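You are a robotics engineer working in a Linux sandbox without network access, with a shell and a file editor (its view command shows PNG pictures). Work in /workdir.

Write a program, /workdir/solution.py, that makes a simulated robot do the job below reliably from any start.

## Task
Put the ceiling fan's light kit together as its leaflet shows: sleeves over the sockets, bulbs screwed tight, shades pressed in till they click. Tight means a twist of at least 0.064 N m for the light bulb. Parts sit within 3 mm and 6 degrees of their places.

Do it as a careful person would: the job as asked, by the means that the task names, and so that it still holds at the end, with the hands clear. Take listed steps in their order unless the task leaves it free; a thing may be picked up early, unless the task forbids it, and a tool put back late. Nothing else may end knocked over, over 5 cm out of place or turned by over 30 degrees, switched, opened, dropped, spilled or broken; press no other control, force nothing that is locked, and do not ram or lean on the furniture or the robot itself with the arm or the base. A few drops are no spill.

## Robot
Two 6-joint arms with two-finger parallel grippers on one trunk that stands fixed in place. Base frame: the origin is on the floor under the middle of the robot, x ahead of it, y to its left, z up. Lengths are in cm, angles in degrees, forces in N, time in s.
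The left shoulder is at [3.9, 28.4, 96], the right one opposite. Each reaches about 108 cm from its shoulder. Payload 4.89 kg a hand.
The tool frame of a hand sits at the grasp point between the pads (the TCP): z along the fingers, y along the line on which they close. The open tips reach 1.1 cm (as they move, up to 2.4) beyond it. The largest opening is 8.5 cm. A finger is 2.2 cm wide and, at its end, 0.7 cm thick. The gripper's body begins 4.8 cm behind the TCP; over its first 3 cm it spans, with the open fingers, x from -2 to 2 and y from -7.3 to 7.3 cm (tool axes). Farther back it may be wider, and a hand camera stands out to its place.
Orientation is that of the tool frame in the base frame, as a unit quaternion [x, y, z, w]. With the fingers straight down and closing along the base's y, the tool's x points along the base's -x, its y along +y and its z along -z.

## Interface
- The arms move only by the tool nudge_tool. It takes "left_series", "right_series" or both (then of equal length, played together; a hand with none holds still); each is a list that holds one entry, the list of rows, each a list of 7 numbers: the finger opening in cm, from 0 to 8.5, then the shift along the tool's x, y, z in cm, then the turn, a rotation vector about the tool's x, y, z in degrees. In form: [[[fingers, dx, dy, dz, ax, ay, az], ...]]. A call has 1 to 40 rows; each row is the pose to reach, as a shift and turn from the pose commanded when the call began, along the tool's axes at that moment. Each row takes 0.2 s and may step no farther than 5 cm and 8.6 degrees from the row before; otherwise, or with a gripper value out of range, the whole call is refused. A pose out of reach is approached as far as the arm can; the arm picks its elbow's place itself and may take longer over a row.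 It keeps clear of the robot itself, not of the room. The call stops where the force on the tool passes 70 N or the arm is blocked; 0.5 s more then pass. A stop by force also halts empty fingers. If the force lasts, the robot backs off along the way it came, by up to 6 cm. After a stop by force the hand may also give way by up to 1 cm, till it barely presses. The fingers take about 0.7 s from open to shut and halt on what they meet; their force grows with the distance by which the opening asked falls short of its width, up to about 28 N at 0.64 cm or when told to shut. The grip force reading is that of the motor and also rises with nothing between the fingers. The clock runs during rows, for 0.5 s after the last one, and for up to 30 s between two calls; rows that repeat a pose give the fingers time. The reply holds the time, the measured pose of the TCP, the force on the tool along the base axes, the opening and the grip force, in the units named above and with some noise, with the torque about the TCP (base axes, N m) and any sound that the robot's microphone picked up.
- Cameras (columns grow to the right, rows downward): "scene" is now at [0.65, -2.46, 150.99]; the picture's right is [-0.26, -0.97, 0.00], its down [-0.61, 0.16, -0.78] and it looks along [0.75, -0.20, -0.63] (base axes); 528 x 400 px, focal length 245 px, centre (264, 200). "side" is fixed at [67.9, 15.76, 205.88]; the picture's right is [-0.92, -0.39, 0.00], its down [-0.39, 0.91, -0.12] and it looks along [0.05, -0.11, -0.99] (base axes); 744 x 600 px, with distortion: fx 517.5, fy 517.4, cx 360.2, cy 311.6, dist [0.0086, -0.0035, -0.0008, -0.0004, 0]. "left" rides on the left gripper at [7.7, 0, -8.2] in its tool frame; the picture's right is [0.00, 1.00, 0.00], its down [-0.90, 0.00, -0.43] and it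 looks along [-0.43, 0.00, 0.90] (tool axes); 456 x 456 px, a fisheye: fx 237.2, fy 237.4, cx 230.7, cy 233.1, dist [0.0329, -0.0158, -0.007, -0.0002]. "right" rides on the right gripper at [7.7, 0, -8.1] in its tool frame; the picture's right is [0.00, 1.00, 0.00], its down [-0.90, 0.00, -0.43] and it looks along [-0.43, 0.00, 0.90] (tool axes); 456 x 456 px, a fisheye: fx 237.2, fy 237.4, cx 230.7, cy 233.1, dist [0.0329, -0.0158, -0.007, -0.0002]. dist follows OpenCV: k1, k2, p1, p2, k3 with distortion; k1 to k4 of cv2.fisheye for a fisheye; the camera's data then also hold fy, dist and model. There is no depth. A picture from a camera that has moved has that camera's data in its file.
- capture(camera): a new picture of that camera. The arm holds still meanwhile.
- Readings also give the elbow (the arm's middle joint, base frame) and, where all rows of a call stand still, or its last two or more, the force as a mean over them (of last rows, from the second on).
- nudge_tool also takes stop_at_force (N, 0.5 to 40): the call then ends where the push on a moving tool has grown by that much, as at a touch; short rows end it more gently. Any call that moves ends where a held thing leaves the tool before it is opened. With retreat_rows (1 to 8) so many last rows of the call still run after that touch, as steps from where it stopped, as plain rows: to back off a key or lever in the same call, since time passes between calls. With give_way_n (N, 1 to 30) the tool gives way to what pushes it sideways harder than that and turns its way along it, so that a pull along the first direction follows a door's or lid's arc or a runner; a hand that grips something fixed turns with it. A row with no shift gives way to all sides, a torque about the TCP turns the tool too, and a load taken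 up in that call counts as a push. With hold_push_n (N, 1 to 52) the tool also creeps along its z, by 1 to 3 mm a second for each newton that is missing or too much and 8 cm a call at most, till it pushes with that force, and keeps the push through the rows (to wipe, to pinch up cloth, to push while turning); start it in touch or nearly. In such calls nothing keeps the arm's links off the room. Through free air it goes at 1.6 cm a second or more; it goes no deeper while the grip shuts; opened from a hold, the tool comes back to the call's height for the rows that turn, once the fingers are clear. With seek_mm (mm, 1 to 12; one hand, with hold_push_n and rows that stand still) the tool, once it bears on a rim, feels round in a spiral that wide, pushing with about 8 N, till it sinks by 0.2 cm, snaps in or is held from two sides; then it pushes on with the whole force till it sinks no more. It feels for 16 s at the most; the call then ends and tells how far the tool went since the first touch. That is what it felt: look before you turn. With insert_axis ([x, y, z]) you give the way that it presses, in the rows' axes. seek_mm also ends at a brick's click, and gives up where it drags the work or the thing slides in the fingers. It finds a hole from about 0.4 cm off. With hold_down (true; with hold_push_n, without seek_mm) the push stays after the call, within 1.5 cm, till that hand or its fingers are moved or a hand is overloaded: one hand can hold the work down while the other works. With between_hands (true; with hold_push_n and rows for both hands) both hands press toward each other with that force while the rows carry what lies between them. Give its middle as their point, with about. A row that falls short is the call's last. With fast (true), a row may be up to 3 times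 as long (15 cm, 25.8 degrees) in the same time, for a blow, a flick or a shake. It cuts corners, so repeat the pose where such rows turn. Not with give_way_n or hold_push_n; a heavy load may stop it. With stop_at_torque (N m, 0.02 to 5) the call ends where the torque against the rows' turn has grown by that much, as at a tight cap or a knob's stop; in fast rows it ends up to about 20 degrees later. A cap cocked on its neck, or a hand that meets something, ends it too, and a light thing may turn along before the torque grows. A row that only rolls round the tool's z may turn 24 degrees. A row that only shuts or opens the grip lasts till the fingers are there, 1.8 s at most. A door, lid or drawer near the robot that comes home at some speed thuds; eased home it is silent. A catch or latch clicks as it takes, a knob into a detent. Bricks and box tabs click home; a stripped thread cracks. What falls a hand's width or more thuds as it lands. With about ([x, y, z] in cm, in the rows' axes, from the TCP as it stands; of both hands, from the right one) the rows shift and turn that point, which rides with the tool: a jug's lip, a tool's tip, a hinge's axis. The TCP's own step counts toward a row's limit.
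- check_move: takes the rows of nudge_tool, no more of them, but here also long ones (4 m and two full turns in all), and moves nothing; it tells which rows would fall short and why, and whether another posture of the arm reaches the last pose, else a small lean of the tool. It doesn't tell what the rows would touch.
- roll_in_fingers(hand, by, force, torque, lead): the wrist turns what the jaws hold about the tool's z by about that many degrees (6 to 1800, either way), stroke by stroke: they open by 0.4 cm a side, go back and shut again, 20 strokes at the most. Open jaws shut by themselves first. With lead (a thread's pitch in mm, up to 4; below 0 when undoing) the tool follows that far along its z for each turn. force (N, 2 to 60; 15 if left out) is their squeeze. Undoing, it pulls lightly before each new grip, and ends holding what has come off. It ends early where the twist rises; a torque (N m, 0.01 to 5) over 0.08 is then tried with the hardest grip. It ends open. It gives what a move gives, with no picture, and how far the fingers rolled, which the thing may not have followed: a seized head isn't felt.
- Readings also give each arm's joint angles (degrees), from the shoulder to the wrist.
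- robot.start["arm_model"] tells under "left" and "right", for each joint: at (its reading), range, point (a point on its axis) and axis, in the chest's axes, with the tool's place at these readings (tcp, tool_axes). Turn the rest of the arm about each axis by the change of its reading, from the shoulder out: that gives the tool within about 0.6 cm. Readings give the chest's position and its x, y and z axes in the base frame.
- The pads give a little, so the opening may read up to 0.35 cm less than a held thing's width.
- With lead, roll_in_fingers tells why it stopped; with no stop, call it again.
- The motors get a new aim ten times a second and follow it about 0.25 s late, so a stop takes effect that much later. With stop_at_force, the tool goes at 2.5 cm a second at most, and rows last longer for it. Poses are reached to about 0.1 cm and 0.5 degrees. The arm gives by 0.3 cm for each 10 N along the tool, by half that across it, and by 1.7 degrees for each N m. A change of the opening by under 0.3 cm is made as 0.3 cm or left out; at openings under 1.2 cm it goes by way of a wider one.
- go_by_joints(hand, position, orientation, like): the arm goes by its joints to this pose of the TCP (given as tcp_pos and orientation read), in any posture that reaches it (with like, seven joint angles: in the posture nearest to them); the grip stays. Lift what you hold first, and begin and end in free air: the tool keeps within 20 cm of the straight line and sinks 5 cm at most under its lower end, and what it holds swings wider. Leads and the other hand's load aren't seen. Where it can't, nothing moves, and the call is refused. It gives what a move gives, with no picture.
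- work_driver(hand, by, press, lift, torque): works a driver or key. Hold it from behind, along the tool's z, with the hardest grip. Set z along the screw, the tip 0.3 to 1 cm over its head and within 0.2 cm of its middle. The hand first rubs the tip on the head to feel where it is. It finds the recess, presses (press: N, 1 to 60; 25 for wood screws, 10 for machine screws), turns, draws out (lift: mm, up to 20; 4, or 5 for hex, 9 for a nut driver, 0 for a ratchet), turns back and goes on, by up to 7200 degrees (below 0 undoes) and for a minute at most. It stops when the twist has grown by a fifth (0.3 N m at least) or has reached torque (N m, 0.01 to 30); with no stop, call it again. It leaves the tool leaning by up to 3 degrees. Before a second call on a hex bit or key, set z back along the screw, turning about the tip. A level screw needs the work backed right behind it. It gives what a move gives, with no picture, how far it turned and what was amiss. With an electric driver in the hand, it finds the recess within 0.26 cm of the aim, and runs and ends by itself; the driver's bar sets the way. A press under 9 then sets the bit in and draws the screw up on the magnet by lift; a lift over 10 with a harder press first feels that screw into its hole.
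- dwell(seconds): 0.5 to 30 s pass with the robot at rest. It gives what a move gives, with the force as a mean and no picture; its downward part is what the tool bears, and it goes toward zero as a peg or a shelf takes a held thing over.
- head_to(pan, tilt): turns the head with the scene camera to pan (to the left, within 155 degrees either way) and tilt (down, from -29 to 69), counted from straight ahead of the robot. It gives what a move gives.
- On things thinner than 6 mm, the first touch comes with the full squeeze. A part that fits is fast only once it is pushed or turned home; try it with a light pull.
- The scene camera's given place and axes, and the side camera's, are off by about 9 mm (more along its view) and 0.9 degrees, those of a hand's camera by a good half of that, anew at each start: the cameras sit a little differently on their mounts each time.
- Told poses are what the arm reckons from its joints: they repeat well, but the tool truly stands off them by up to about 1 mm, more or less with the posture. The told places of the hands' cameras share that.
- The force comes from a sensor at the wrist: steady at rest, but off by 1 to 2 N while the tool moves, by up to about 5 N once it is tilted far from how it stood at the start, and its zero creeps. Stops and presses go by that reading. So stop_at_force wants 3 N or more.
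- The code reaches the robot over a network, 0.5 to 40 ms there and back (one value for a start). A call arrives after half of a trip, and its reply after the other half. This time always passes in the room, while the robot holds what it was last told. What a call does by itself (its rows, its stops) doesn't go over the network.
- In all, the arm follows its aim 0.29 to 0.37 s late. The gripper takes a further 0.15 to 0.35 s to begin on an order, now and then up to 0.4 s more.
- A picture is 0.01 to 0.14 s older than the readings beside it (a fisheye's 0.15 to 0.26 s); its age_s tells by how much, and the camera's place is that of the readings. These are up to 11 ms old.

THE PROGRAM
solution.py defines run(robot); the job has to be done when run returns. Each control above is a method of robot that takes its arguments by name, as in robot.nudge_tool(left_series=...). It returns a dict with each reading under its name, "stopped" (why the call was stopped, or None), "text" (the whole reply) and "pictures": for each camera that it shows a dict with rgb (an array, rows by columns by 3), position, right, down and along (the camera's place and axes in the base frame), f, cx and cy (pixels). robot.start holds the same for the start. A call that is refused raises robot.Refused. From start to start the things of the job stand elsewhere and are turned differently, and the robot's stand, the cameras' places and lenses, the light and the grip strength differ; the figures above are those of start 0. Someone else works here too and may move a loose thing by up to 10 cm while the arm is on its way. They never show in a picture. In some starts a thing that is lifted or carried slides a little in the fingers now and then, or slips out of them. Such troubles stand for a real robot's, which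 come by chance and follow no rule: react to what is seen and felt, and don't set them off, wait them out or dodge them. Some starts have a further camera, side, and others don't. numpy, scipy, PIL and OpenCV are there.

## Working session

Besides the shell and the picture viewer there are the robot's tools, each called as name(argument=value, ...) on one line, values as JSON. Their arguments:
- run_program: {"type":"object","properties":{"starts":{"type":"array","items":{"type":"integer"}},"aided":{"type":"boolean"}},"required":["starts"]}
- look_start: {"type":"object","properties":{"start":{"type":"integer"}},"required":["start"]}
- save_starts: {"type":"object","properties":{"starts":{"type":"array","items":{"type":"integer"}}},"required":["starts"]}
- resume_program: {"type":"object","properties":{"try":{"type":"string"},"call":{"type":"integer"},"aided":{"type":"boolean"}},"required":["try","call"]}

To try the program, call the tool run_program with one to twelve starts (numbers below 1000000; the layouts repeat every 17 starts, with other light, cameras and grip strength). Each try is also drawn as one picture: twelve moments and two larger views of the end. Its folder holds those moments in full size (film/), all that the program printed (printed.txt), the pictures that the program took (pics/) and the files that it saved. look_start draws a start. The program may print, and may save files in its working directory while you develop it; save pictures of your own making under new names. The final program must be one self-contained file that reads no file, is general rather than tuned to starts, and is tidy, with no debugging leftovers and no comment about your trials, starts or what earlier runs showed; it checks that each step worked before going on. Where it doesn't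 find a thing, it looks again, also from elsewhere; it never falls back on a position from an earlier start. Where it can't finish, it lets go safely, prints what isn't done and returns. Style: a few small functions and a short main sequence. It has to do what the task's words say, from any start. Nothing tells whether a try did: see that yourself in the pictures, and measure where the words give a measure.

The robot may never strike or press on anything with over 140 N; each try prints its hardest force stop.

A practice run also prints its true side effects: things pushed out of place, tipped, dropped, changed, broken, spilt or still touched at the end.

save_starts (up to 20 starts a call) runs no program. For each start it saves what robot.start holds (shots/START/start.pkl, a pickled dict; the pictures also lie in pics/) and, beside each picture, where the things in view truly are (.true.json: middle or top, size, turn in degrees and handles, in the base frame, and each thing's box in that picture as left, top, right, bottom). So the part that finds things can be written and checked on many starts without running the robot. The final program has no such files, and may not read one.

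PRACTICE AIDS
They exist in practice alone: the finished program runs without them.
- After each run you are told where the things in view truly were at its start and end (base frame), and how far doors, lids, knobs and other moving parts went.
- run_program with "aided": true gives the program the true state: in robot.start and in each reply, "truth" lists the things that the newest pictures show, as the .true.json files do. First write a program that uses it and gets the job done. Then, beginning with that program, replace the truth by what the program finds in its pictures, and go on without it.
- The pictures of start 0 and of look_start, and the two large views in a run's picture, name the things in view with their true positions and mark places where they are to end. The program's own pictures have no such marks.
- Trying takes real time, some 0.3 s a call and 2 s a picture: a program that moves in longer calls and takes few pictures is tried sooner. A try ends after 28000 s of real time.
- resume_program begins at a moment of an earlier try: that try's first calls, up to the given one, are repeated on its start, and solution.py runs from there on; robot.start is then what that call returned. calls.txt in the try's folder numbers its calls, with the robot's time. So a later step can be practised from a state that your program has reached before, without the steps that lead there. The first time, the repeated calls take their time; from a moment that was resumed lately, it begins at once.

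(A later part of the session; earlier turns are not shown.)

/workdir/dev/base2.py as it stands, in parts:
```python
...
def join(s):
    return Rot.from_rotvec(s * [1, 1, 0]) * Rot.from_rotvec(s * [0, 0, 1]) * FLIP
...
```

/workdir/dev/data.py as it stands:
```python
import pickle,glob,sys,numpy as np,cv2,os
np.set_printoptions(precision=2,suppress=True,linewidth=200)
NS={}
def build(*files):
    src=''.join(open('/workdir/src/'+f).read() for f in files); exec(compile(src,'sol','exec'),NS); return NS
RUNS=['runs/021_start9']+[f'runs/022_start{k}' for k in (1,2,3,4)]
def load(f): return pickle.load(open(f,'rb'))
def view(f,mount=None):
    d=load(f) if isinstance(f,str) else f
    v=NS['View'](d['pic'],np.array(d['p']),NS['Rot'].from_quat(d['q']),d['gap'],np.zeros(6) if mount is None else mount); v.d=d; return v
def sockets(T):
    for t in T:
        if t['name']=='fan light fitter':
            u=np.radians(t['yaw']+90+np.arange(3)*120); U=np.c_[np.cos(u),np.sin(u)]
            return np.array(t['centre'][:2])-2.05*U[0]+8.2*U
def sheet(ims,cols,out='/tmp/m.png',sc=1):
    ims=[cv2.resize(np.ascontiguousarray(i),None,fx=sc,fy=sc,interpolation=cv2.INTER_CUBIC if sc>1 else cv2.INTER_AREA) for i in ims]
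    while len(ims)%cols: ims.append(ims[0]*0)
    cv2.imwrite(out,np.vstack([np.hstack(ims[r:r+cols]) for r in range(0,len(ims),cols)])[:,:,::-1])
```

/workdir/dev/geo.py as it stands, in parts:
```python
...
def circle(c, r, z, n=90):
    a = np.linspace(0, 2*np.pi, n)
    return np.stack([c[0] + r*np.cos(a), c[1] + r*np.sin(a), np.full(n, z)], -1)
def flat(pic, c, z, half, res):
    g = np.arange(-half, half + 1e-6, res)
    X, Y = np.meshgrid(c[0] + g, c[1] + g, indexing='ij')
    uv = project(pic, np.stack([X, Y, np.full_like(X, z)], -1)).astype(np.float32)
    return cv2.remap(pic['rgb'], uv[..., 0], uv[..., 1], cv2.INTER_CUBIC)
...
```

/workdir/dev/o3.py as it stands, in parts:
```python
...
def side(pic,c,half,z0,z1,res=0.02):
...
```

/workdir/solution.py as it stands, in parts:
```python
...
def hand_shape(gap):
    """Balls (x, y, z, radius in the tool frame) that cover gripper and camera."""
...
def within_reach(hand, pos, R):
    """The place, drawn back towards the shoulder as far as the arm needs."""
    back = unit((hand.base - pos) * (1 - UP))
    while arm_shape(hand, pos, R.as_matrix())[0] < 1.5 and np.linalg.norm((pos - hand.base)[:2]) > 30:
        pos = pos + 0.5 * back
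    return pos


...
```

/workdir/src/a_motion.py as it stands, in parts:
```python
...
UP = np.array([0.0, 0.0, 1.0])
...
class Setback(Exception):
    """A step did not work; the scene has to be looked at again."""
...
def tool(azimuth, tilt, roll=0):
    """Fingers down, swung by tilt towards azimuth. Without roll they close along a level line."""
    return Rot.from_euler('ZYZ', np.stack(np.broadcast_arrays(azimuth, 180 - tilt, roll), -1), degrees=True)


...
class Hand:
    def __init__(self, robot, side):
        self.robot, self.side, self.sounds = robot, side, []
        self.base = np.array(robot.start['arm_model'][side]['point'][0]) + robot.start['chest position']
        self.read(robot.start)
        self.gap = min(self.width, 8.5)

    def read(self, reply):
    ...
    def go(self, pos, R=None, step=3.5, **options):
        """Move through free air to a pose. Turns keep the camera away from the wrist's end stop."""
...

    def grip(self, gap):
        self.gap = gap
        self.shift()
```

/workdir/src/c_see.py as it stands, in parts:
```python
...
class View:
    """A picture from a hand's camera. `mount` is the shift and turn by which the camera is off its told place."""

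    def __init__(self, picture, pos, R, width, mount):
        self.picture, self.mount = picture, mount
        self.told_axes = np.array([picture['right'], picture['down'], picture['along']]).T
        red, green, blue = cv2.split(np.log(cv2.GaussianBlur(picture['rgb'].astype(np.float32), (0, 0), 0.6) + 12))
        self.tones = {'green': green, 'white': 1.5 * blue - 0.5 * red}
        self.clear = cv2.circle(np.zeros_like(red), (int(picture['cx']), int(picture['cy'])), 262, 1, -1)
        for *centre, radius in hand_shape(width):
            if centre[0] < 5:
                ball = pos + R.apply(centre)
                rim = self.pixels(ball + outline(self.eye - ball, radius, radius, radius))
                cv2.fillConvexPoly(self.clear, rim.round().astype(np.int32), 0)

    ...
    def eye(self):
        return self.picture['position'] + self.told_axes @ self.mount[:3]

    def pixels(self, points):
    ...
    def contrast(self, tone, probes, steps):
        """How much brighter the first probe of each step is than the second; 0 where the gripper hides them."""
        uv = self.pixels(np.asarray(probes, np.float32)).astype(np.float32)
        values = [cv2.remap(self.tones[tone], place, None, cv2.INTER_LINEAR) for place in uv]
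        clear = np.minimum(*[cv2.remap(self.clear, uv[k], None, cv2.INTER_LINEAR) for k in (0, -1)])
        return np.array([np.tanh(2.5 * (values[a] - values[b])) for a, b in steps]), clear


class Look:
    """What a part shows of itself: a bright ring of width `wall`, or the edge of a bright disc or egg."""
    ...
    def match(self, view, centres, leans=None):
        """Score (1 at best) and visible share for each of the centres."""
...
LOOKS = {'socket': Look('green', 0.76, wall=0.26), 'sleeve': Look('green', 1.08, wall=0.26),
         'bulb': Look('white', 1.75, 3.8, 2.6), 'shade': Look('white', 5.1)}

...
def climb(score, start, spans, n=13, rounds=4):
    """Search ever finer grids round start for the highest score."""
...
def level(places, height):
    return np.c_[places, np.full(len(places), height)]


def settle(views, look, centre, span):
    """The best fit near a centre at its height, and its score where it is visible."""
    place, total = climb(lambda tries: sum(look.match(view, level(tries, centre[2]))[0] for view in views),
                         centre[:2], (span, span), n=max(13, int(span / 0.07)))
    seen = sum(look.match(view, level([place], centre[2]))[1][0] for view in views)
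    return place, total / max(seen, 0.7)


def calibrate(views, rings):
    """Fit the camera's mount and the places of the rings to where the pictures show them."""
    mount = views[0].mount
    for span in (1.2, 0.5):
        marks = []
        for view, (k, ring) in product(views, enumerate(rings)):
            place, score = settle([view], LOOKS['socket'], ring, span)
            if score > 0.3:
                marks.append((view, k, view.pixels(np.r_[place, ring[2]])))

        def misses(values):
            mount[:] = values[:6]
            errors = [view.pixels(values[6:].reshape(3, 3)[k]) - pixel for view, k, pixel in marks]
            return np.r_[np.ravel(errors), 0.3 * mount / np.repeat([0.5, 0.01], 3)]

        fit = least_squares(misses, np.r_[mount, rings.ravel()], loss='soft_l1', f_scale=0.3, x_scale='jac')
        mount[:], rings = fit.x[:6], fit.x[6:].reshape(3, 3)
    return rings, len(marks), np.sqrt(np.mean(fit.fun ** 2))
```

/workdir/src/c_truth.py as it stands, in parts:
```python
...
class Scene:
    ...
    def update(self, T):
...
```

View /tmp/m.png

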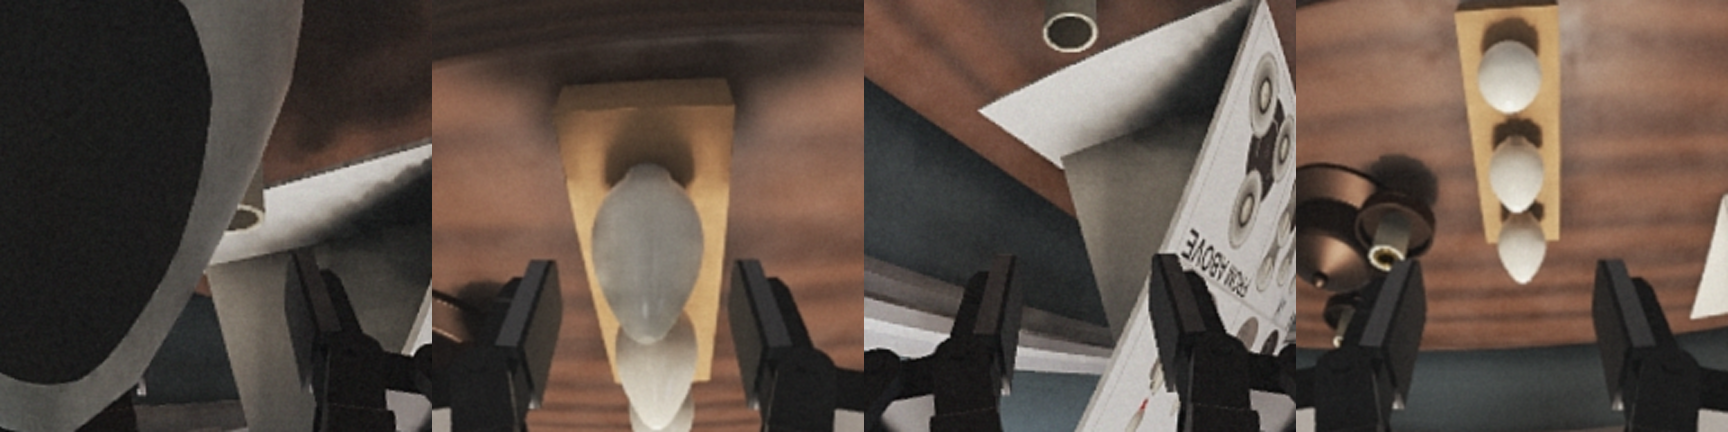

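```bash
cd /workdir; python3 - <<'EOF'
s=open('src/c_see.py').read()
s=s.replace("""self.tones = {'green': green, 'white': 1.5 * blue - 0.5 * red}""","""self.tones = {'green': green, 'white': 1.5 * blue - 0.5 * red, 'pale': 2.2 * blue - 1.7 * red}""")
s=s.replace("""'bulb': Look('white', 1.75, 3.8, 2.6), 'shade': Look('white', 5.1)}""","""'bulb': Look('pale', 1.69, 3.7, 2.6), 'shade': Look('white', 5.17)}""")
s+='''

def search(views, look, height, middle, spans, most=8):
    """The best separate fits (place, score) in a wide area, over all views."""
    axes = [np.arange(-span, span, 0.25) + mid for mid, span in zip(middle, spans)]
    places = np.stack(np.meshgrid(*axes, indexing='ij'), -1)
    total, seen = np.zeros((2,) + places.shape[:2])
    for view in views:
        near = np.linalg.norm(places - view.eye[:2], axis=-1) < 1.6 * (view.eye[2] - height)
        for part in np.array_split(np.flatnonzero(near), near.sum() // 4000 + 1):
            if len(part):
                score, share = look.match(view, level(places.reshape(-1, 2)[part], height))
                total.flat[part] += score
                seen.flat[part] += share
    scores = total / (seen + 0.5)
    peaks = scores == maximum_filter(scores, int(8 * look.shape[0]) + 3)
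    order = np.argsort(-scores[peaks])[:most]
    return list(zip(places[peaks][order], scores[peaks][order]))
'''
open('src/c_see.py','w').write(s)
EOF
cat > /tmp/d.py <<'EOF'
import sys,time,collections; sys.path.insert(0,'dev')
from data import *
globals().update(build('a_motion.py','b_plan.py','c_see.py'))
M=pickle.load(open('/tmp/mounts.pkl','rb'))
N={'sleeve':('socket sleeve',3.5),'bulb':('light bulb',4.9),'shade':('bell shade',8.62),'socket':(None,7.55)}
for run in RUNS:
    V=[view(f,M[run]) for f in sorted(glob.glob(run+'/*.pkl'))[:3]]
    T=sum((v.d['truth'] for v in V),[])
    for kind,(name,h) in N.items():
        P=np.array([t['centre'][:2] for t in T if t['name']==name]) if name else sockets(T)
        t=time.time(); F=search(V,LOOKS[kind],85.8+h,(85,-18),(25,52),6)
        print(run[-7:],kind,' '.join(f"{'*' if np.linalg.norm(P-p,axis=1).min()<.6 else p.round()}{s:.2f}" for p,s in F),round(time.time()-t,1))
EOF
python3 /tmp/d.py
```

```text
_start9 sleeve *0.42 *0.36 *0.20 [61. 26.]0.08 [63. 27.]0.07 [63. 32.]0.07 1.5
_start9 bulb *0.49 *0.48 *0.45 [ 80. -56.]0.29 [ 80. -40.]0.25 [85. 15.]0.24 1.7
_start9 shade *0.61 *0.60 *0.58 [93. 33.]0.18 [78.  2.]0.15 [72.  4.]0.13 1.5
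_start9 socket *0.43 *0.39 *0.22 [61. 23.]0.11 [61. 28.]0.11 [ 66. -46.]0.10 1.4
_start1 sleeve *0.53 *0.42 *0.41 [63. 32.]0.11 [ 65. -11.]0.09 [96. 32.]0.09 1.3
_start1 bulb *0.54 *0.52 *0.49 [ 85. -52.]0.28 [ 93. -37.]0.24 [ 77. -54.]0.23 1.7
_start1 shade *0.67 *0.66 *0.66 [84.  2.]0.15 [87. 29.]0.14 [90. 20.]0.13 1.5
_start1 socket *0.56 *0.48 *0.39 [93. 32.]0.17 [61. 23.]0.13 [61. 25.]0.12 1.1
_start2 sleeve *0.41 *0.36 *0.29 [63. 32.]0.13 [63. 27.]0.08 [63. 29.]0.08 1.3
_start2 bulb *0.53 *0.53 *0.50 [ 88. -54.]0.29 [ 97. -39.]0.25 [ 92. -42.]0.23 1.6
_start2 shade *0.65 *0.61 *0.61 [92. 18.]0.14 [72. -4.]0.12 [ 62. -56.]0.11 1.4
_start2 socket *0.45 *0.43 *0.34 [108.  24.]0.17 [63. 24.]0.13 [63. 23.]0.12 1.1
_start3 sleeve *0.51 *0.48 *0.26 [63. 27.]0.08 [63. 32.]0.08 [63. 30.]0.07 1.3
_start3 bulb *0.54 *0.53 *0.51 [ 99. -56.]0.27 [ 78. -37.]0.24 [101. -36.]0.24 1.7
_start3 shade *0.63 *0.60 *0.57 [102.  26.]0.18 [107.  19.]0.13 [85. 18.]0.12 1.5
_start3 socket *0.53 *0.52 *0.27 [102.  22.]0.14 [63.  2.]0.13 [62. 28.]0.12 1.2
_start4 sleeve *0.47 *0.39 *0.31 [63. 31.]0.08 [63. 27.]0.08 [61. 31.]0.07 1.3
_start4 bulb *0.53 *0.52 *0.48 [ 86. -55.]0.29 [ 82. -39.]0.24 [ 98. -38.]0.24 1.6
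_start4 shade *0.66 *0.61 *0.60 [90. 19.]0.16 [82.  4.]0.13 [76.  3.]0.12 1.5
_start4 socket *0.56 *0.43 *0.43 [93. 26.]0.16 [92. 30.]0.12 [63. 22.]0.11 1.2
```

```bash
cd /workdir; cat >> src/c_see.py <<'EOF'


BOARD_WIDTH, BOARD_HEIGHT, BOARD_LEAN, FOOT_DEPTH = 42, 30.4, np.radians(30), 19.3


def leaflet_match(views, top, poses):
    """How well the white edges of the leaflet's board and foot fit each pose (x, y of the right corner, heading)."""
    back = np.stack([np.cos(poses[:, 2]), np.sin(poses[:, 2]), 0 * poses[:, 2]], -1)[:, None]
    left, rise = np.cross(UP, back), np.sin(BOARD_LEAN) * back + np.cos(BOARD_LEAN) * UP
    corner, t = level(poses[:, :2], top)[:, None], np.linspace(0.04, 0.96, 10)[:, None]
    edges = [(corner + t * 25 * left, rise), (corner + t * BOARD_HEIGHT * rise, left), (corner + t * FOOT_DEPTH * back, left)]
    probes = [np.concatenate([edge + offset * inward for edge, inward in edges], 1) for offset in (0.8, 0.25, -0.25, -0.8)]
    steps, clear = map(np.array, zip(*[view.contrast('white', probes, [(0, 3), (1, 2)]) for view in views]))
    return (steps.mean(1) * clear).sum((0, 2)) / (clear.sum((0, 2)) + 15)


def find_leaflet(views, top):
    poses = np.stack(np.meshgrid(np.arange(62, 98, 1.0), np.arange(0, 36, 1.0), np.radians(np.arange(-16, 17, 4))), -1).reshape(-1, 3)
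    rough = poses[leaflet_match(views, top, poses).argmax()]
    return climb(lambda tries: leaflet_match(views, top, tries), rough, (1.2, 1.2, 0.07), n=9, rounds=3)
EOF
cat > /tmp/e.py <<'EOF'
import sys,time,collections; sys.path.insert(0,'dev')
from data import *
globals().update(build('a_motion.py','b_plan.py','c_see.py'))
M=pickle.load(open('/tmp/mounts.pkl','rb')); ims=[]
for run in RUNS:
    V=[view(f,M[run]) for f in sorted(glob.glob(run+'/*.pkl'))[:3]]
    T=[t for t in sum((v.d['truth'] for v in V),[]) if 'leaflet' in t['name']]
    t0=time.time(); p,s=find_leaflet(V,85.8); tr=None
    for t in T:
        a=np.radians(t['yaw']+90); u=np.array([np.cos(a),np.sin(a)]); tr=np.r_[t['centre'][:2]-9.65*u+21*np.array([u[1],-u[0]]),np.degrees(a)]
    print(run,p[:2],np.degrees(p[2]).round(1),s,tr,round(time.time()-t0,1))
    b=np.array([np.cos(p[2]),np.sin(p[2]),0]); l=np.cross(UP,b); r=.5*b+.866*UP; c=np.r_[p[:2],85.8]
    for v in V[1:]:
        im=v.picture['rgb'].copy()
        for d,L in ((b,19.3),(l,42),(r,30.4)):
            for q in v.pixels(c+np.linspace(0,L,15)[:,None]*d): cv2.circle(im,tuple(int(k) for k in q),1,(255,0,0),-1)
        ims.append(im[100:400,200:])
sheet(ims,5,sc=1.2)
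EOF
python3 /tmp/e.py
```

```text
runs/021_start9 [71.4  18.47] -6.8 0.626874 [71.66 18.23 -7.  ] 0.2
runs/022_start1 [83.3  17.06] 4.2 0.6892995 None 0.2
runs/022_start2 [84.06 16.47] 2.4 0.70667344 None 0.1
runs/022_start3 [85.59 16.67] 0.3 0.7129858 None 0.2
runs/022_start4 [82.43 16.07] 5.4 0.6981185 None 0.1
```

View /tmp/m.png

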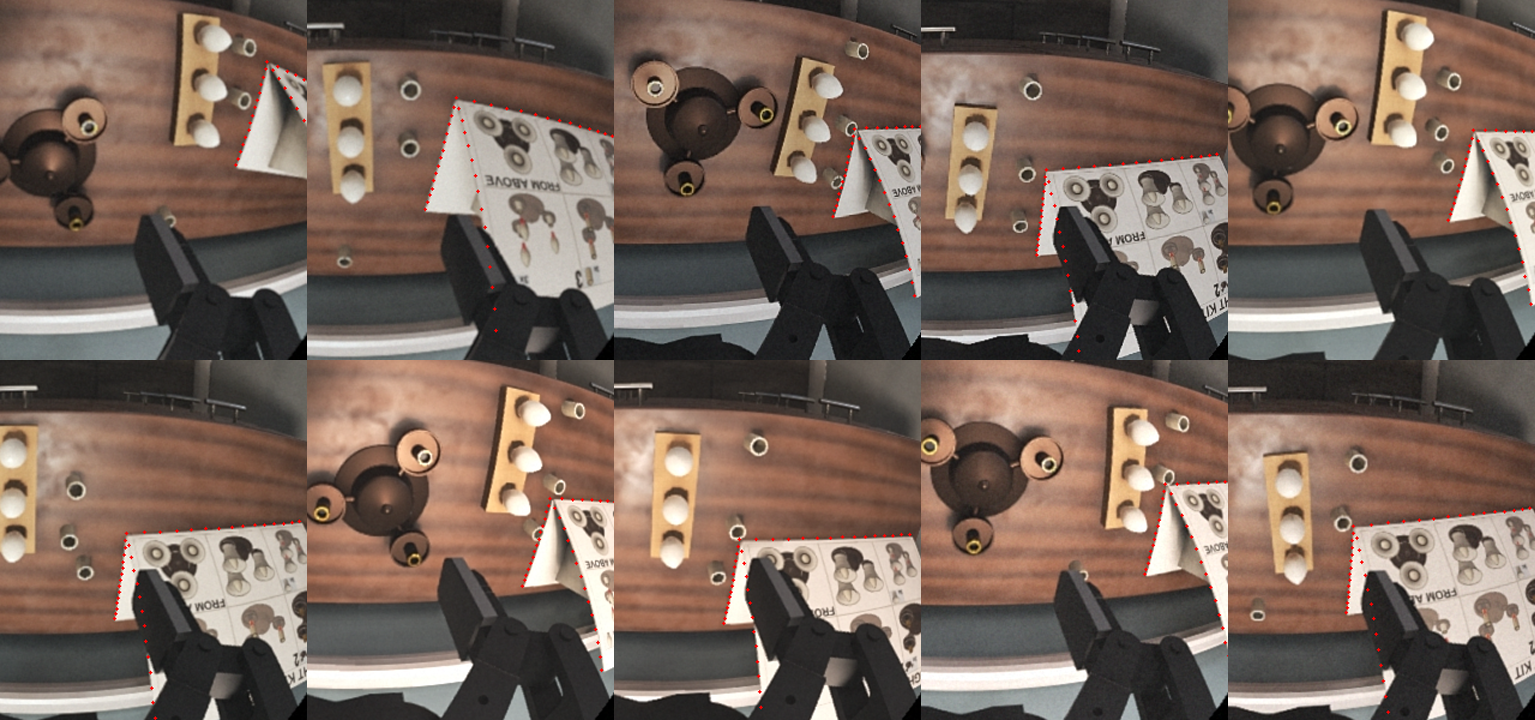

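```bash
cd /workdir; python3 - <<'EOF'
s=open('src/c_see.py').read()
s=s.replace("for span in (1.2, 0.5):","for span in (2.0, 0.8, 0.4):")
s=s.replace("np.arange(62, 98, 1.0), np.arange(0, 36, 1.0), np.radians(np.arange(-16, 17, 4))","np.arange(55, 105, 1.0), np.arange(-10, 45, 1.0), np.radians(np.arange(-24, 25, 4))")
open('src/c_see.py','w').write(s)
EOF
cat > src/d_scene.py <<'EOF'


# ---------------------------------------------------------------- the scene

ORDER = ('sleeve', 'bulb', 'shade')
RING, CUP_FLOOR, SOCKET_CIRCLE = 7.55, 3.95, 8.2
LOOSE_HEIGHTS = {'sleeve': 3.5, 'bulb': 4.9, 'shade': 8.62}
STAGE_LOOKS = [(LOOKS['socket'], RING), (LOOKS['sleeve'], 7.45), (LOOKS['bulb'], 10.4), (LOOKS['shade'], 12.65)]
LOOSE_SHAPES = {'sleeve': [(1.2, 3.5)], 'bulb': [(3.2, 2.2), (1.75, 6.5), (1.1, 8.0), (0.5, 8.7)], 'shade': [(5.1, 8.8)]}
STAGE_SHAPES = [[(3, 5.1), (0.9, 7.6)], [(3, 5.1), (1.2, 7.6)], [(3, 5.1), (1.75, 12), (1.1, 13.5), (0.5, 14.2)],
                [(5.1, 12.9), (0.5, 14.2)]]
WORK_AREA = (85, -18), (28, 54)
SURVEY_HEIGHT = 117
SURVEY = [(78, -44, 0, 0), (78, -20, 0, 0), (70, 4, 0, 0), (88, 0, 30, 30), (90, -20, 0, 25), (90, -44, 0, 25)]
ROUND_THE_FITTER = [(-120, 0, 0), (0, 33, 90), (-50, 25, 0), (0, 5, 0), (0, 35, 0), (60, 25, 0), (120, 0, 0)]


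def triangle(choices, arms):
    """Of the candidates (place, score) for each socket, the best three that lie like `arms` round their middle."""
    found = []
    for trio in product(*choices):
        places = np.array([place for place, _ in trio])
        spokes = (places - places.mean(0)) @ [1, 1j]
        factor = np.vdot(arms, spokes) / np.vdot(arms, arms)
        if abs(spokes - factor * arms).max() < 0.5 and abs(abs(factor) - 1) < 0.12 and abs(np.angle(factor)) < 1.1:
            found.append((sum(score for _, score in trio), abs(factor), places))
    return max(found, key=lambda fit: fit[0], default=(0, 1, None))


def first_rings(views):
    """The sockets' brass rings. The size of their triangle in a picture tells how far below the camera they are."""
    arms = SOCKET_CIRCLE * np.exp(2j * np.pi * np.arange(3) / 3)
    for depth in (31, 38, 25):
        height = SURVEY_HEIGHT + 7 - depth
        fits = [(*triangle([search([view], LOOKS['socket'], height, *WORK_AREA)] * 3, arms), view.eye) for view in views]
        score, size, places, eye = max(fits, key=lambda fit: fit[0])
        if score > 0.8:
            return eye + (level(places, height) - eye) / size
    raise Setback('the fitter is not to be seen')


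class Scene:
    """What the right hand's camera has found: dresser top, sockets and their stages, loose parts and leaflet."""

    def __init__(self, hand):
        self.hand, self.stages, self.surveys = hand, [0, 0, 0], 0
        views = self.sweep()
        rings = first_rings(views)
        for angles in ROUND_THE_FITTER:
            R = tool(*angles)
            hand.go(within_reach(hand, rings.mean(0) - R.apply([4.3, 0, 11.4]), R), R)
            views.append(hand.look())
        rings = calibrate(views, rings)
        self.top = rings[:, 2].mean() - RING
        self.sockets = rings[np.argsort(-np.linalg.norm(rings - hand.base, axis=1)), :2]
        self.find_loose(views[:len(SURVEY)])

    def at(self, place, height):
        return np.r_[place[:2], self.top + height]

    def sweep(self):
        """Pictures from a row of places over the dresser; each sweep looks from a little elsewhere."""
        hand, views, aside = self.hand, [], 7 * np.sin(2.4 * self.surveys)
        self.surveys += 1
        hand.go(within_reach(hand, np.r_[hand.pos[:2], SURVEY_HEIGHT], hand.R))
        for x, y, azimuth, tilt in SURVEY:
            R = tool(azimuth - aside, tilt)
            hand.go(within_reach(hand, np.array([x, y + aside, SURVEY_HEIGHT]), R), R)
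            views.append(hand.look())
        return views

    def find_loose(self, views):
        self.loose = {}
        for kind, least in (('shade', 0.35), ('bulb', 0.33), ('sleeve', 0.16)):
            left = sum(stage <= ORDER.index(kind) for stage in self.stages)
            taken = np.array([*self.sockets, *self.loose.get('shade', [])])
            fits = search(views, LOOKS[kind], self.top + LOOSE_HEIGHTS[kind], *WORK_AREA) if left else []
            trace(kind, fits)
            places = [place for place, score in fits if score > least and np.linalg.norm(taken - place, axis=1).min() > 4]
            self.loose[kind] = [settle(views, LOOKS[kind], self.at(place, LOOSE_HEIGHTS[kind]), 0.3)[0] for place in places[:left]]
        self.leaflet, score = find_leaflet(views, self.top)
        trace('leaflet', self.leaflet, score)
EOF
python3 - <<'EOF'
s=open('/workdir/src/c_see.py').read()
s=s.replace("""    def __init__(self, picture, pos, R, width, mount):
        self.picture, self.mount = picture, mount""","""    def __init__(self, picture, hand):
        self.picture, self.mount = picture, hand.mount""")
s=s.replace("in hand_shape(width):","in hand_shape(hand.width):").replace("ball = pos + R.apply(centre)","ball = hand.pos + hand.R.apply(centre)")
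s=s.replace("""    return rings, len(marks), np.sqrt(np.mean(fit.fun ** 2))""","""    trace('calibrated', len(marks), np.sqrt(np.mean(fit.fun ** 2)), mount[:3], np.degrees(mount[3:]), rings)
    if len(marks) < 18 or np.median(abs(fit.fun)) > 0.5:
        raise Setback('the pictures of the fitter do not agree')
    return rings""")
open('/workdir/src/c_see.py','w').write(s)
s=open('/workdir/src/a_motion.py').read()
s=s.replace("""        self.robot, self.side, self.sounds = robot, side, []
""","""        self.robot, self.side, self.sounds, self.mount = robot, side, [], np.zeros(6)
""")
s=s.replace("""    def grip(self, gap):""","""    def look(self):
        return View(self.robot.capture(camera=self.side)['pictures'][self.side], self)

    def grip(self, gap):""")
open('/workdir/src/a_motion.py','w').write(s)
s=open('/workdir/dev/data.py').read()
s=s.replace("""v=NS['View'](d['pic'],np.array(d['p']),NS['Rot'].from_quat(d['q']),d['gap'],np.zeros(6) if mount is None else mount)""","""v=NS['View'](d['pic'],types.SimpleNamespace(pos=np.array(d['p']),R=NS['Rot'].from_quat(d['q']),width=d['gap'],mount=np.zeros(6) if mount is None else mount))""").replace("import pickle,","import types,pickle,").replace("NS={}","NS={'trace':lambda *a:None}")
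open('/workdir/dev/data.py','w').write(s)
EOF
cat > src/z_debug.py <<'EOF'


# ---------------------------------------------------------------- development only
import pickle, sys, time
_LOG, _STATE = open('log.txt', 'w'), dict(n=0, call=0, t=0)
def _fmt(x):
    if isinstance(x, np.ndarray): return '[' + ' '.join(_fmt(v) for v in x) + ']'
    if isinstance(x, (list, tuple)): return '(' + ', '.join(_fmt(v) for v in x) + ')'
    return f'{x:.2f}' if isinstance(x, (float, np.floating)) else str(x)
def trace(*a): print('>>', *[_fmt(x) for x in a], file=_LOG, flush=True)
def _callers():
    f, out = sys._getframe(2), []
    while f and f.f_code.co_name != 'run': out.append(f.f_code.co_name); f = f.f_back
    return [n for n in out[::-1] if n not in ('play', 'look', '__init__', '<listcomp>')]
_play, _look, _read = Hand.play, Hand.look, Hand.read
def _read2(self, reply):
    self.reply = reply
    return _read(self, reply)
def _play2(self, shifts, turns, **o):
    n = len(self.sounds); stopped = _play(self, shifts, turns, **o); _STATE['call'] += 1
    print(_STATE['call'], f"t{self.reply['time_s']:.0f}", self.side[0], '/'.join(_callers()[-3:]), _fmt(self.pos), 'zyz', self.R.as_euler('ZYZ', degrees=True).round().astype(int), 'F', self.force, f'tw {self.twist:.2f} w {self.width}', (stopped or '')[:90], *self.sounds[n:], file=_LOG, flush=True)
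    return stopped
def _look2(self):
    r = self.robot.capture(camera=self.side); _STATE['call'] += 1
    name = f"{_STATE['call']:03d}_{'_'.join(_callers()[-2:])}"
    pickle.dump(dict(pic=r['pictures'][self.side], truth=r.get('truth'), p=self.pos, q=self.R.as_quat(), gap=self.width, mount=self.mount.copy()), open(name + '.pkl', 'wb'))
    print(_STATE['call'], 'picture', name, file=_LOG, flush=True)
    return View(r['pictures'][self.side], self)
Hand.play, Hand.look, Hand.read = _play2, _look2, _read2
import warnings; warnings.filterwarnings('ignore', message='Gimbal')
EOF
cat > dev/t16.py <<'EOF'


def run(robot):
    left, right = Hand(robot, 'left'), Hand(robot, 'right')
    left.go(np.array([40, 45, 120.0]))
    scene = Scene(right)
    right.look()
    pickle.dump(dict(top=scene.top, sockets=scene.sockets, loose=scene.loose, leaflet=scene.leaflet, mount=right.mount, bases=(left.base, right.base)), open('scene.pk', 'wb'))
    print(round(scene.top, 2), {k: len(v) for k, v in scene.loose.items()})
EOF
cat src/{a_motion,b_plan,c_see,d_scene,z_debug}.py dev/t16.py > solution.py; python3 -m py_compile solution.py
```

```text
(no output)
```

run_program(starts=[17,22,23,24,25,27], aided=true)

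```text
start 17: the program crashed; ended at 41 s after 28 calls; force stops 0; side effects: none; picture: runs/024_start17/film.png
truly, at the start (base frame, cm): fan light fitter middle [81.9, -18.0, 89.6], turned -102.0 degrees; socket sleeve middle [71.0, 16.3, 87.5], turned -15.0 degrees; socket sleeve middle [69.5, 10.3, 87.5], turned -11.0 degrees; socket sleeve middle [100.6, 15.0, 87.5], turned -28.0 degrees; light bulb middle [71.6, 3.9, 90.5], turned -9.0 degrees; bell shade middle [74.9, -38.2, 90.2], turned 5.0 degrees; light bulb middle [78.0, 2.9, 90.5], turned -9.0 degrees; bell shade middle [94.4, -37.1, 90.2], turned -7.0 degrees; light bulb middle [84.4, 1.8, 90.5], turned -9.0 degrees; bell shade middle [74.6, -53.0, 90.2], turned -26.0 degrees; light kit leaflet middle [84.9, 38.7, 99.1], turned -90.0 degrees; bulb holder middle [78.0, 2.9, 86.9], turned -99.0 degrees
truly, at the end (base frame, cm): fan light fitter middle [81.9, -18.0, 89.6], turned -102.0 degrees; socket sleeve middle [71.0, 16.3, 87.5], turned -15.0 degrees; socket sleeve middle [69.5, 10.3, 87.5], turned -11.0 degrees; socket sleeve middle [100.6, 15.0, 87.5], turned -28.0 degrees; light bulb middle [71.6, 3.9, 90.5], turned -9.0 degrees; bell shade middle [74.9, -38.2, 90.2], turned 5.0 degrees; light bulb middle [78.0, 2.9, 90.5], turned -9.0 degrees; bell shade middle [94.4, -37.1, 90.2], turned -7.0 degrees; light bulb middle [84.4, 1.8, 90.5], turned -9.0 degrees; bell shade middle [74.6, -53.0, 90.2], turned -26.0 degrees; bulb holder middle [78.0, 2.9, 86.9], turned -99.0 degrees; hall chest first centre drawer middle [79.9, -3.0, 72.1], slid to 0.0 (shut 0.0, open 30.0); hall chest first right drawer middle [79.9, -45.0, 72.1], slid to 0.0 (shut 0.0, open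 30.0)
truly, parts that move: hall chest first right drawer slides from 0 (shut) to 300 (open) mm: 0 at the start, 0 to 0 on the way, 0 at the end; hall chest first centre drawer slides from 0 (shut) to 300 (open) mm: 0 at the start, 0 to 0 on the way, 0 at the end
Traceback (most recent call last):
  File "solution.py", line 423, in run
    scene = Scene(right)
  File "solution.py", line 361, in __init__
    self.find_loose(views[:len(SURVEY)])
    ~~~~~~~~~~~~~~~^^^^^^^^^^^^^^^^^^^^^
  File "solution.py", line 386, in find_loose
    self.leaflet, score = find_leaflet(views, self.top)
                          ~~~~~~~~~~~~^^^^^^^^^^^^^^^^^
  File "solution.py", line 304, in find_leaflet
    rough = poses[leaflet_match(views, top, poses).argmax()]
                  ~~~~~~~~~~~~~^^^^^^^^^^^^^^^^^^^
  File "solution.py", line 298, in leaflet_match
    steps, clear = map(np.array, zip(*[view.contrast('white', probes, [(0, 3), (1, 2)]) for view in views]))
                                       ~~~~~~~~~~~~~^^^^^^^^^^^^^^^^^^^^^^^^^^^^^^^^^^^
  File "solution.py", line 194, in contrast
    values = [cv2.remap(self.tones[tone], place, None, cv2.INTER_LINEAR) for place in uv]
              ~~~~~~~~~^^^^^^^^^^^^^^^^^^^^^^^^^^^^^^^^^^^^^^^^^^^^^^^^^
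cv2.error: OpenCV(4.12.0) /io/opencv/modules/imgproc/src/imgwarp.cpp:1713: error: (-215:Assertion failed) dst.cols < SHRT_MAX && dst.rows < SHRT_MAX && src.cols < SHRT_MAX && src.rows < SHRT_MAX in function 'remap'

start 22: the program crashed; ended at 40 s after 28 calls; force stops 0; side effects: none; picture: runs/024_start22/film.png
truly, at the start (base frame, cm): fan light fitter middle [86.3, -18.8, 89.6], turned -80.0 degrees; socket sleeve middle [73.3, 12.5, 87.5], turned -16.0 degrees; socket sleeve middle [89.0, 8.6, 87.5], turned -7.0 degrees; socket sleeve middle [83.4, 11.4, 87.5], turned -20.0 degrees; light bulb middle [72.6, 1.5, 90.5], turned -8.0 degrees; bell shade middle [73.2, -38.0, 90.2], turned 6.0 degrees; light bulb middle [79.0, 0.5, 90.5], turned -8.0 degrees; bell shade middle [90.1, -38.3, 90.2], turned -4.0 degrees; light bulb middle [85.4, -0.4, 90.5], turned -8.0 degrees; bell shade middle [91.1, -53.3, 90.2], turned 2.0 degrees; bulb holder middle [79.0, 0.5, 86.9], turned -98.0 degrees
truly, at the end (base frame, cm): fan light fitter middle [86.3, -18.8, 89.6], turned -80.0 degrees; socket sleeve middle [73.3, 12.5, 87.5], turned -16.0 degrees; socket sleeve middle [89.0, 8.6, 87.5], turned -7.0 degrees; socket sleeve middle [83.4, 11.4, 87.5], turned -20.0 degrees; light bulb middle [72.6, 1.5, 90.5], turned -8.0 degrees; bell shade middle [73.2, -38.0, 90.2], turned 6.0 degrees; light bulb middle [79.0, 0.5, 90.5], turned -8.0 degrees; bell shade middle [90.1, -38.3, 90.2], turned -4.0 degrees; light bulb middle [85.4, -0.4, 90.5], turned -8.0 degrees; bell shade middle [91.1, -53.3, 90.2], turned 2.0 degrees; bulb holder middle [79.0, 0.5, 86.9], turned -98.0 degrees; hall chest first centre drawer middle [79.9, -3.0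, 72.1], slid to 0.0 (shut 0.0, open 30.0); hall chest first right drawer middle [79.9, -45.0, 72.1], slid to 0.0 (shut 0.0, open 30.0)
truly, parts that move: hall chest first right drawer slides from 0 (shut) to 300 (open) mm: 0 at the start, 0 to 0 on the way, 0 at the end; hall chest first centre drawer slides from 0 (shut) to 300 (open) mm: 0 at the start, 0 to 0 on the way, 0 at the end
Traceback (most recent call last):
  File "solution.py", line 423, in run
    scene = Scene(right)
  File "solution.py", line 361, in __init__
    self.find_loose(views[:len(SURVEY)])
    ~~~~~~~~~~~~~~~^^^^^^^^^^^^^^^^^^^^^
  File "solution.py", line 386, in find_loose
    self.leaflet, score = find_leaflet(views, self.top)
                          ~~~~~~~~~~~~^^^^^^^^^^^^^^^^^
  File "solution.py", line 304, in find_leaflet
    rough = poses[leaflet_match(views, top, poses).argmax()]
                  ~~~~~~~~~~~~~^^^^^^^^^^^^^^^^^^^
  File "solution.py", line 298, in leaflet_match
    steps, clear = map(np.array, zip(*[view.contrast('white', probes, [(0, 3), (1, 2)]) for view in views]))
                                       ~~~~~~~~~~~~~^^^^^^^^^^^^^^^^^^^^^^^^^^^^^^^^^^^
  File "solution.py", line 194, in contrast
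    values = [cv2.remap(self.tones[tone], place, None, cv2.INTER_LINEAR) for place in uv]
              ~~~~~~~~~^^^^^^^^^^^^^^^^^^^^^^^^^^^^^^^^^^^^^^^^^^^^^^^^^
cv2.error: OpenCV(4.12.0) /io/opencv/modules/imgproc/src/imgwarp.cpp:1713: error: (-215:Assertion failed) dst.cols < SHRT_MAX && dst.rows < SHRT_MAX && src.cols < SHRT_MAX && src.rows < SHRT_MAX in function 'remap'

start 23: the program crashed; ended at 41 s after 28 calls; force stops 0; side effects: none; picture: runs/024_start23/film.png
truly, at the start (base frame, cm): fan light fitter middle [83.8, -19.4, 89.6], turned -91.0 degrees; socket sleeve middle [80.8, 8.6, 87.5], turned -18.0 degrees; socket sleeve middle [78.2, 16.4, 87.5], turned 17.0 degrees; socket sleeve middle [76.0, 5.5, 87.5], turned 11.0 degrees; light bulb middle [73.6, -1.8, 90.5], turned 0.0 degrees; bell shade middle [74.3, -37.1, 90.2], turned -6.0 degrees; light bulb middle [80.1, -1.7, 90.5], turned 0.0 degrees; bell shade middle [97.3, -38.9, 90.2], turned 6.0 degrees; light bulb middle [86.6, -1.7, 90.5], turned 0.0 degrees; bell shade middle [89.6, -55.0, 90.2], turned 20.0 degrees; bulb holder middle [80.1, -1.7, 86.9], turned -90.0 degrees
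truly, at the end (base frame, cm): fan light fitter middle [83.8, -19.4, 89.6], turned -91.0 degrees; socket sleeve middle [80.8, 8.6, 87.5], turned -18.0 degrees; socket sleeve middle [78.2, 16.4, 87.5], turned 17.0 degrees; socket sleeve middle [76.0, 5.5, 87.5], turned 11.0 degrees; light bulb middle [73.6, -1.8, 90.5], turned 0.0 degrees; bell shade middle [74.3, -37.1, 90.2], turned -6.0 degrees; light bulb middle [80.1, -1.7, 90.5], turned 0.0 degrees; bell shade middle [97.3, -38.9, 90.2], turned 6.0 degrees; light bulb middle [86.6, -1.7, 90.5], turned 0.0 degrees; bell shade middle [89.6, -55.0, 90.2], turned 20.0 degrees; bulb holder middle [80.1, -1.7, 86.9], turned -90.0 degrees; hall chest first centre drawer middle [79.9, -3.0, 72.1], slid to 0.0 (shut 0.0, open 30.0); hall chest first right drawer middle [79.9, -45.0, 72.1], slid to 0.0 (shut 0.0, open 30.0)
truly, parts that move: hall chest first right drawer slides from 0 (shut) to 300 (open) mm: 0 at the start, 0 to 0 on the way, 0 at the end; hall chest first centre drawer slides from 0 (shut) to 300 (open) mm: 0 at the start, 0 to 0 on the way, 0 at the end
Traceback (most recent call last):
  File "solution.py", line 423, in run
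    scene = Scene(right)
  File "solution.py", line 361, in __init__
    self.find_loose(views[:len(SURVEY)])
    ~~~~~~~~~~~~~~~^^^^^^^^^^^^^^^^^^^^^
  File "solution.py", line 386, in find_loose
    self.leaflet, score = find_leaflet(views, self.top)
                          ~~~~~~~~~~~~^^^^^^^^^^^^^^^^^
  File "solution.py", line 304, in find_leaflet
    rough = poses[leaflet_match(views, top, poses).argmax()]
                  ~~~~~~~~~~~~~^^^^^^^^^^^^^^^^^^^
  File "solution.py", line 298, in leaflet_match
    steps, clear = map(np.array, zip(*[view.contrast('white', probes, [(0, 3), (1, 2)]) for view in views]))
                                       ~~~~~~~~~~~~~^^^^^^^^^^^^^^^^^^^^^^^^^^^^^^^^^^^
  File "solution.py", line 194, in contrast
    values = [cv2.remap(self.tones[tone], place, None, cv2.INTER_LINEAR) for place in uv]
              ~~~~~~~~~^^^^^^^^^^^^^^^^^^^^^^^^^^^^^^^^^^^^^^^^^^^^^^^^^
cv2.error: OpenCV(4.12.0) /io/opencv/modules/imgproc/src/imgwarp.cpp:1713: error: (-215:Assertion failed) dst.cols < SHRT_MAX && dst.rows < SHRT_MAX && src.cols < SHRT_MAX && src.rows < SHRT_MAX in function 'remap'

start 24: the program crashed; ended at 41 s after 28 calls; force stops 0; side effects: none; picture: runs/024_start24/film.png
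truly, at the start (base frame, cm): fan light fitter middle [87.9, -14.1, 89.6], turned -58.0 degrees; socket sleeve middle [69.9, 15.8, 87.5], turned -20.0 degrees; socket sleeve middle [78.0, 14.8, 87.5], turned -29.0 degrees; socket sleeve middle [87.0, 13.0, 87.5], turned 0.0 degrees; light bulb middle [77.1, 6.7, 90.5], turned 2.0 degrees; bell shade middle [76.0, -37.4, 90.2], turned 3.0 degrees; light bulb middle [83.6, 6.9, 90.5], turned 2.0 degrees; bell shade middle [97.7, -40.0, 90.2], turned -1.0 degrees; light bulb middle [90.1, 7.1, 90.5], turned 2.0 degrees; bell shade middle [84.7, -51.5, 90.2], turned -11.0 degrees
truly, at the end (base frame, cm): fan light fitter middle [87.9, -14.1, 89.6], turned -58.0 degrees; socket sleeve middle [69.9, 15.8, 87.5], turned -20.0 degrees; socket sleeve middle [78.0, 14.8, 87.5], turned -29.0 degrees; socket sleeve middle [87.0, 13.0, 87.5], turned 0.0 degrees; light bulb middle [77.1, 6.7, 90.5], turned 2.0 degrees; bell shade middle [76.0, -37.4, 90.2], turned 3.0 degrees; light bulb middle [83.6, 6.9, 90.5], turned 2.0 degrees; bell shade middle [97.7, -40.0, 90.2], turned -1.0 degrees; light bulb middle [90.1, 7.1, 90.5], turned 2.0 degrees; bell shade middle [84.7, -51.5, 90.2], turned -11.0 degrees; bulb holder middle [83.6, 6.9, 86.9], turned -88.0 degrees; hall chest first centre drawer middle [79.9, -3.0, 72.1], slid to 0.0 (shut 0.0, open 30.0)
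truly, parts that move: hall chest first right drawer slides from 0 (shut) to 300 (open) mm: 0 at the start, 0 to 0 on the way, 0 at the end; hall chest first centre drawer slides from 0 (shut) to 300 (open) mm: 0 at the start, 0 to 0 on the way, 0 at the end
Traceback (most recent call last):
  File "solution.py", line 423, in run
    scene = Scene(right)
  File "solution.py", line 361, in __init__
    self.find_loose(views[:len(SURVEY)])
    ~~~~~~~~~~~~~~~^^^^^^^^^^^^^^^^^^^^^
  File "solution.py", line 386, in find_loose
    self.leaflet, score = find_leaflet(views, self.top)
                          ~~~~~~~~~~~~^^^^^^^^^^^^^^^^^
  File "solution.py", line 304, in find_leaflet
    rough = poses[leaflet_match(views, top, poses).argmax()]
                  ~~~~~~~~~~~~~^^^^^^^^^^^^^^^^^^^
  File "solution.py", line 298, in leaflet_match
    steps, clear = map(np.array, zip(*[view.contrast('white', probes, [(0, 3), (1, 2)]) for view in views]))
                                       ~~~~~~~~~~~~~^^^^^^^^^^^^^^^^^^^^^^^^^^^^^^^^^^^
  File "solution.py", line 194, in contrast
    values = [cv2.remap(self.tones[tone], place, None, cv2.INTER_LINEAR) for place in uv]
              ~~~~~~~~~^^^^^^^^^^^^^^^^^^^^^^^^^^^^^^^^^^^^^^^^^^^^^^^^^
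cv2.error: OpenCV(4.12.0) /io/opencv/modules/imgproc/src/imgwarp.cpp:1713: error: (-215:Assertion failed) dst.cols < SHRT_MAX && dst.rows < SHRT_MAX && src.cols < SHRT_MAX && src.rows < SHRT_MAX in function 'remap'

start 25: the program crashed; ended at 40 s after 28 calls; force stops 0; side effects: none; picture: runs/024_start25/film.png
truly, at the start (base frame, cm): fan light fitter middle [80.4, -16.2, 89.6], turned -123.0 degrees; socket sleeve middle [71.9, 14.2, 87.5], turned -11.0 degrees; socket sleeve middle [80.0, 12.9, 87.5], turned -3.0 degrees; socket sleeve middle [94.8, 3.1, 87.5], turned -25.0 degrees; light bulb middle [74.4, 2.6, 90.5], turned 12.0 degrees; bell shade middle [73.5, -37.7, 90.2], turned -4.0 degrees; light bulb middle [80.8, 3.9, 90.5], turned 12.0 degrees; bell shade middle [87.7, -37.5, 90.2], turned -17.0 degrees; light bulb middle [87.2, 5.3, 90.5], turned 12.0 degrees; bell shade middle [93.8, -53.2, 90.2], turned 26.0 degrees
truly, at the end (base frame, cm): fan light fitter middle [80.4, -16.2, 89.6], turned -123.0 degrees; socket sleeve middle [71.9, 14.2, 87.5], turned -11.0 degrees; socket sleeve middle [80.0, 12.9, 87.5], turned -3.0 degrees; socket sleeve middle [94.8, 3.1, 87.5], turned -25.0 degrees; light bulb middle [74.4, 2.6, 90.5], turned 12.0 degrees; bell shade middle [73.5, -37.7, 90.2], turned -4.0 degrees; light bulb middle [80.8, 3.9, 90.5], turned 12.0 degrees; bell shade middle [87.7, -37.5, 90.2], turned -17.0 degrees; light bulb middle [87.2, 5.3, 90.5], turned 12.0 degrees; bell shade middle [93.8, -53.2, 90.2], turned 26.0 degrees; bulb holder middle [80.8, 3.9, 86.9], turned -78.0 degrees; hall chest first centre drawer middle [79.9, -3.0, 72.1], slid to 0.0 (shut 0.0, open 30.0)
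truly, parts that move: hall chest first right drawer slides from 0 (shut) to 300 (open) mm: 0 at the start, 0 to 0 on the way, 0 at the end; hall chest first centre drawer slides from 0 (shut) to 300 (open) mm: 0 at the start, 0 to 0 on the way, 0 at the end
Traceback (most recent call last):
  File "solution.py", line 423, in run
    scene = Scene(right)
  File "solution.py", line 361, in __init__
    self.find_loose(views[:len(SURVEY)])
    ~~~~~~~~~~~~~~~^^^^^^^^^^^^^^^^^^^^^
  File "solution.py", line 386, in find_loose
    self.leaflet, score = find_leaflet(views, self.top)
                          ~~~~~~~~~~~~^^^^^^^^^^^^^^^^^
  File "solution.py", line 304, in find_leaflet
    rough = poses[leaflet_match(views, top, poses).argmax()]
                  ~~~~~~~~~~~~~^^^^^^^^^^^^^^^^^^^
  File "solution.py", line 298, in leaflet_match
    steps, clear = map(np.array, zip(*[view.contrast('white', probes, [(0, 3), (1, 2)]) for view in views]))
                                       ~~~~~~~~~~~~~^^^^^^^^^^^^^^^^^^^^^^^^^^^^^^^^^^^
  File "solution.py", line 194, in contrast
    values = [cv2.remap(self.tones[tone], place, None, cv2.INTER_LINEAR) for place in uv]
              ~~~~~~~~~^^^^^^^^^^^^^^^^^^^^^^^^^^^^^^^^^^^^^^^^^^^^^^^^^
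cv2.error: OpenCV(4.12.0) /io/opencv/modules/imgproc/src/imgwarp.cpp:1713: error: (-215:Assertion failed) dst.cols < SHRT_MAX && dst.rows < SHRT_MAX && src.cols < SHRT_MAX && src.rows < SHRT_MAX in function 'remap'

start 27: the program crashed; ended at 41 s after 28 calls; force stops 0; side effects: none; picture: runs/024_start27/film.png
truly, at the start (base frame, cm): fan light fitter middle [85.5, -17.8, 89.6], turned -73.0 degrees; socket sleeve middle [73.2, 17.3, 87.5], turned 5.0 degrees; socket sleeve middle [82.1, 13.5, 87.5], turned -21.0 degrees; socket sleeve middle [99.6, 1.1, 87.5], turned 29.0 degrees; light bulb middle [73.3, 5.8, 90.5], turned -7.0 degrees; bell shade middle [74.1, -37.0, 90.2], turned 1.0 degrees; light bulb middle [79.8, 5.0, 90.5], turned -7.0 degrees; bell shade middle [93.8, -37.0, 90.2], turned 2.0 degrees; light bulb middle [86.2, 4.3, 90.5], turned -7.0 degrees; bell shade middle [89.4, -53.6, 90.2], turned -13.0 degrees
truly, at the end (base frame, cm): fan light fitter middle [85.5, -17.8, 89.6], turned -73.0 degrees; socket sleeve middle [73.2, 17.3, 87.5], turned 5.0 degrees; socket sleeve middle [82.1, 13.5, 87.5], turned -21.0 degrees; socket sleeve middle [99.6, 1.1, 87.5], turned 29.0 degrees; light bulb middle [73.3, 5.8, 90.5], turned -7.0 degrees; bell shade middle [74.1, -37.0, 90.2], turned 1.0 degrees; light bulb middle [79.8, 5.0, 90.5], turned -7.0 degrees; bell shade middle [93.8, -37.0, 90.2], turned 2.0 degrees; light bulb middle [86.2, 4.3, 90.5], turned -7.0 degrees; bell shade middle [89.4, -53.6, 90.2], turned -13.0 degrees; bulb holder middle [79.8, 5.0, 86.9], turned -97.0 degrees; hall chest first centre drawer middle [79.9, -3.0, 72.1], slid to 0.0 (shut 0.0, open 30.0); hall chest first right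 drawer middle [79.9, -45.0, 72.1], slid to 0.0 (shut 0.0, open 30.0)
truly, parts that move: hall chest first right drawer slides from 0 (shut) to 300 (open) mm: 0 at the start, 0 to 0 on the way, 0 at the end; hall chest first centre drawer slides from 0 (shut) to 300 (open) mm: 0 at the start, 0 to 0 on the way, 0 at the end
Traceback (most recent call last):
  File "solution.py", line 423, in run
    scene = Scene(right)
  File "solution.py", line 361, in __init__
    self.find_loose(views[:len(SURVEY)])
    ~~~~~~~~~~~~~~~^^^^^^^^^^^^^^^^^^^^^
  File "solution.py", line 386, in find_loose
    self.leaflet, score = find_leaflet(views, self.top)
                          ~~~~~~~~~~~~^^^^^^^^^^^^^^^^^
  File "solution.py", line 304, in find_leaflet
    rough = poses[leaflet_match(views, top, poses).argmax()]
                  ~~~~~~~~~~~~~^^^^^^^^^^^^^^^^^^^
  File "solution.py", line 298, in leaflet_match
    steps, clear = map(np.array, zip(*[view.contrast('white', probes, [(0, 3), (1, 2)]) for view in views]))
                                       ~~~~~~~~~~~~~^^^^^^^^^^^^^^^^^^^^^^^^^^^^^^^^^^^
  File "solution.py", line 194, in contrast
    values = [cv2.remap(self.tones[tone], place, None, cv2.INTER_LINEAR) for place in uv]
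              ~~~~~~~~~^^^^^^^^^^^^^^^^^^^^^^^^^^^^^^^^^^^^^^^^^^^^^^^^^
cv2.error: OpenCV(4.12.0) /io/opencv/modules/imgproc/src/imgwarp.cpp:1713: error: (-215:Assertion failed) dst.cols < SHRT_MAX && dst.rows < SHRT_MAX && src.cols < SHRT_MAX && src.rows < SHRT_MAX in function 'remap'
```

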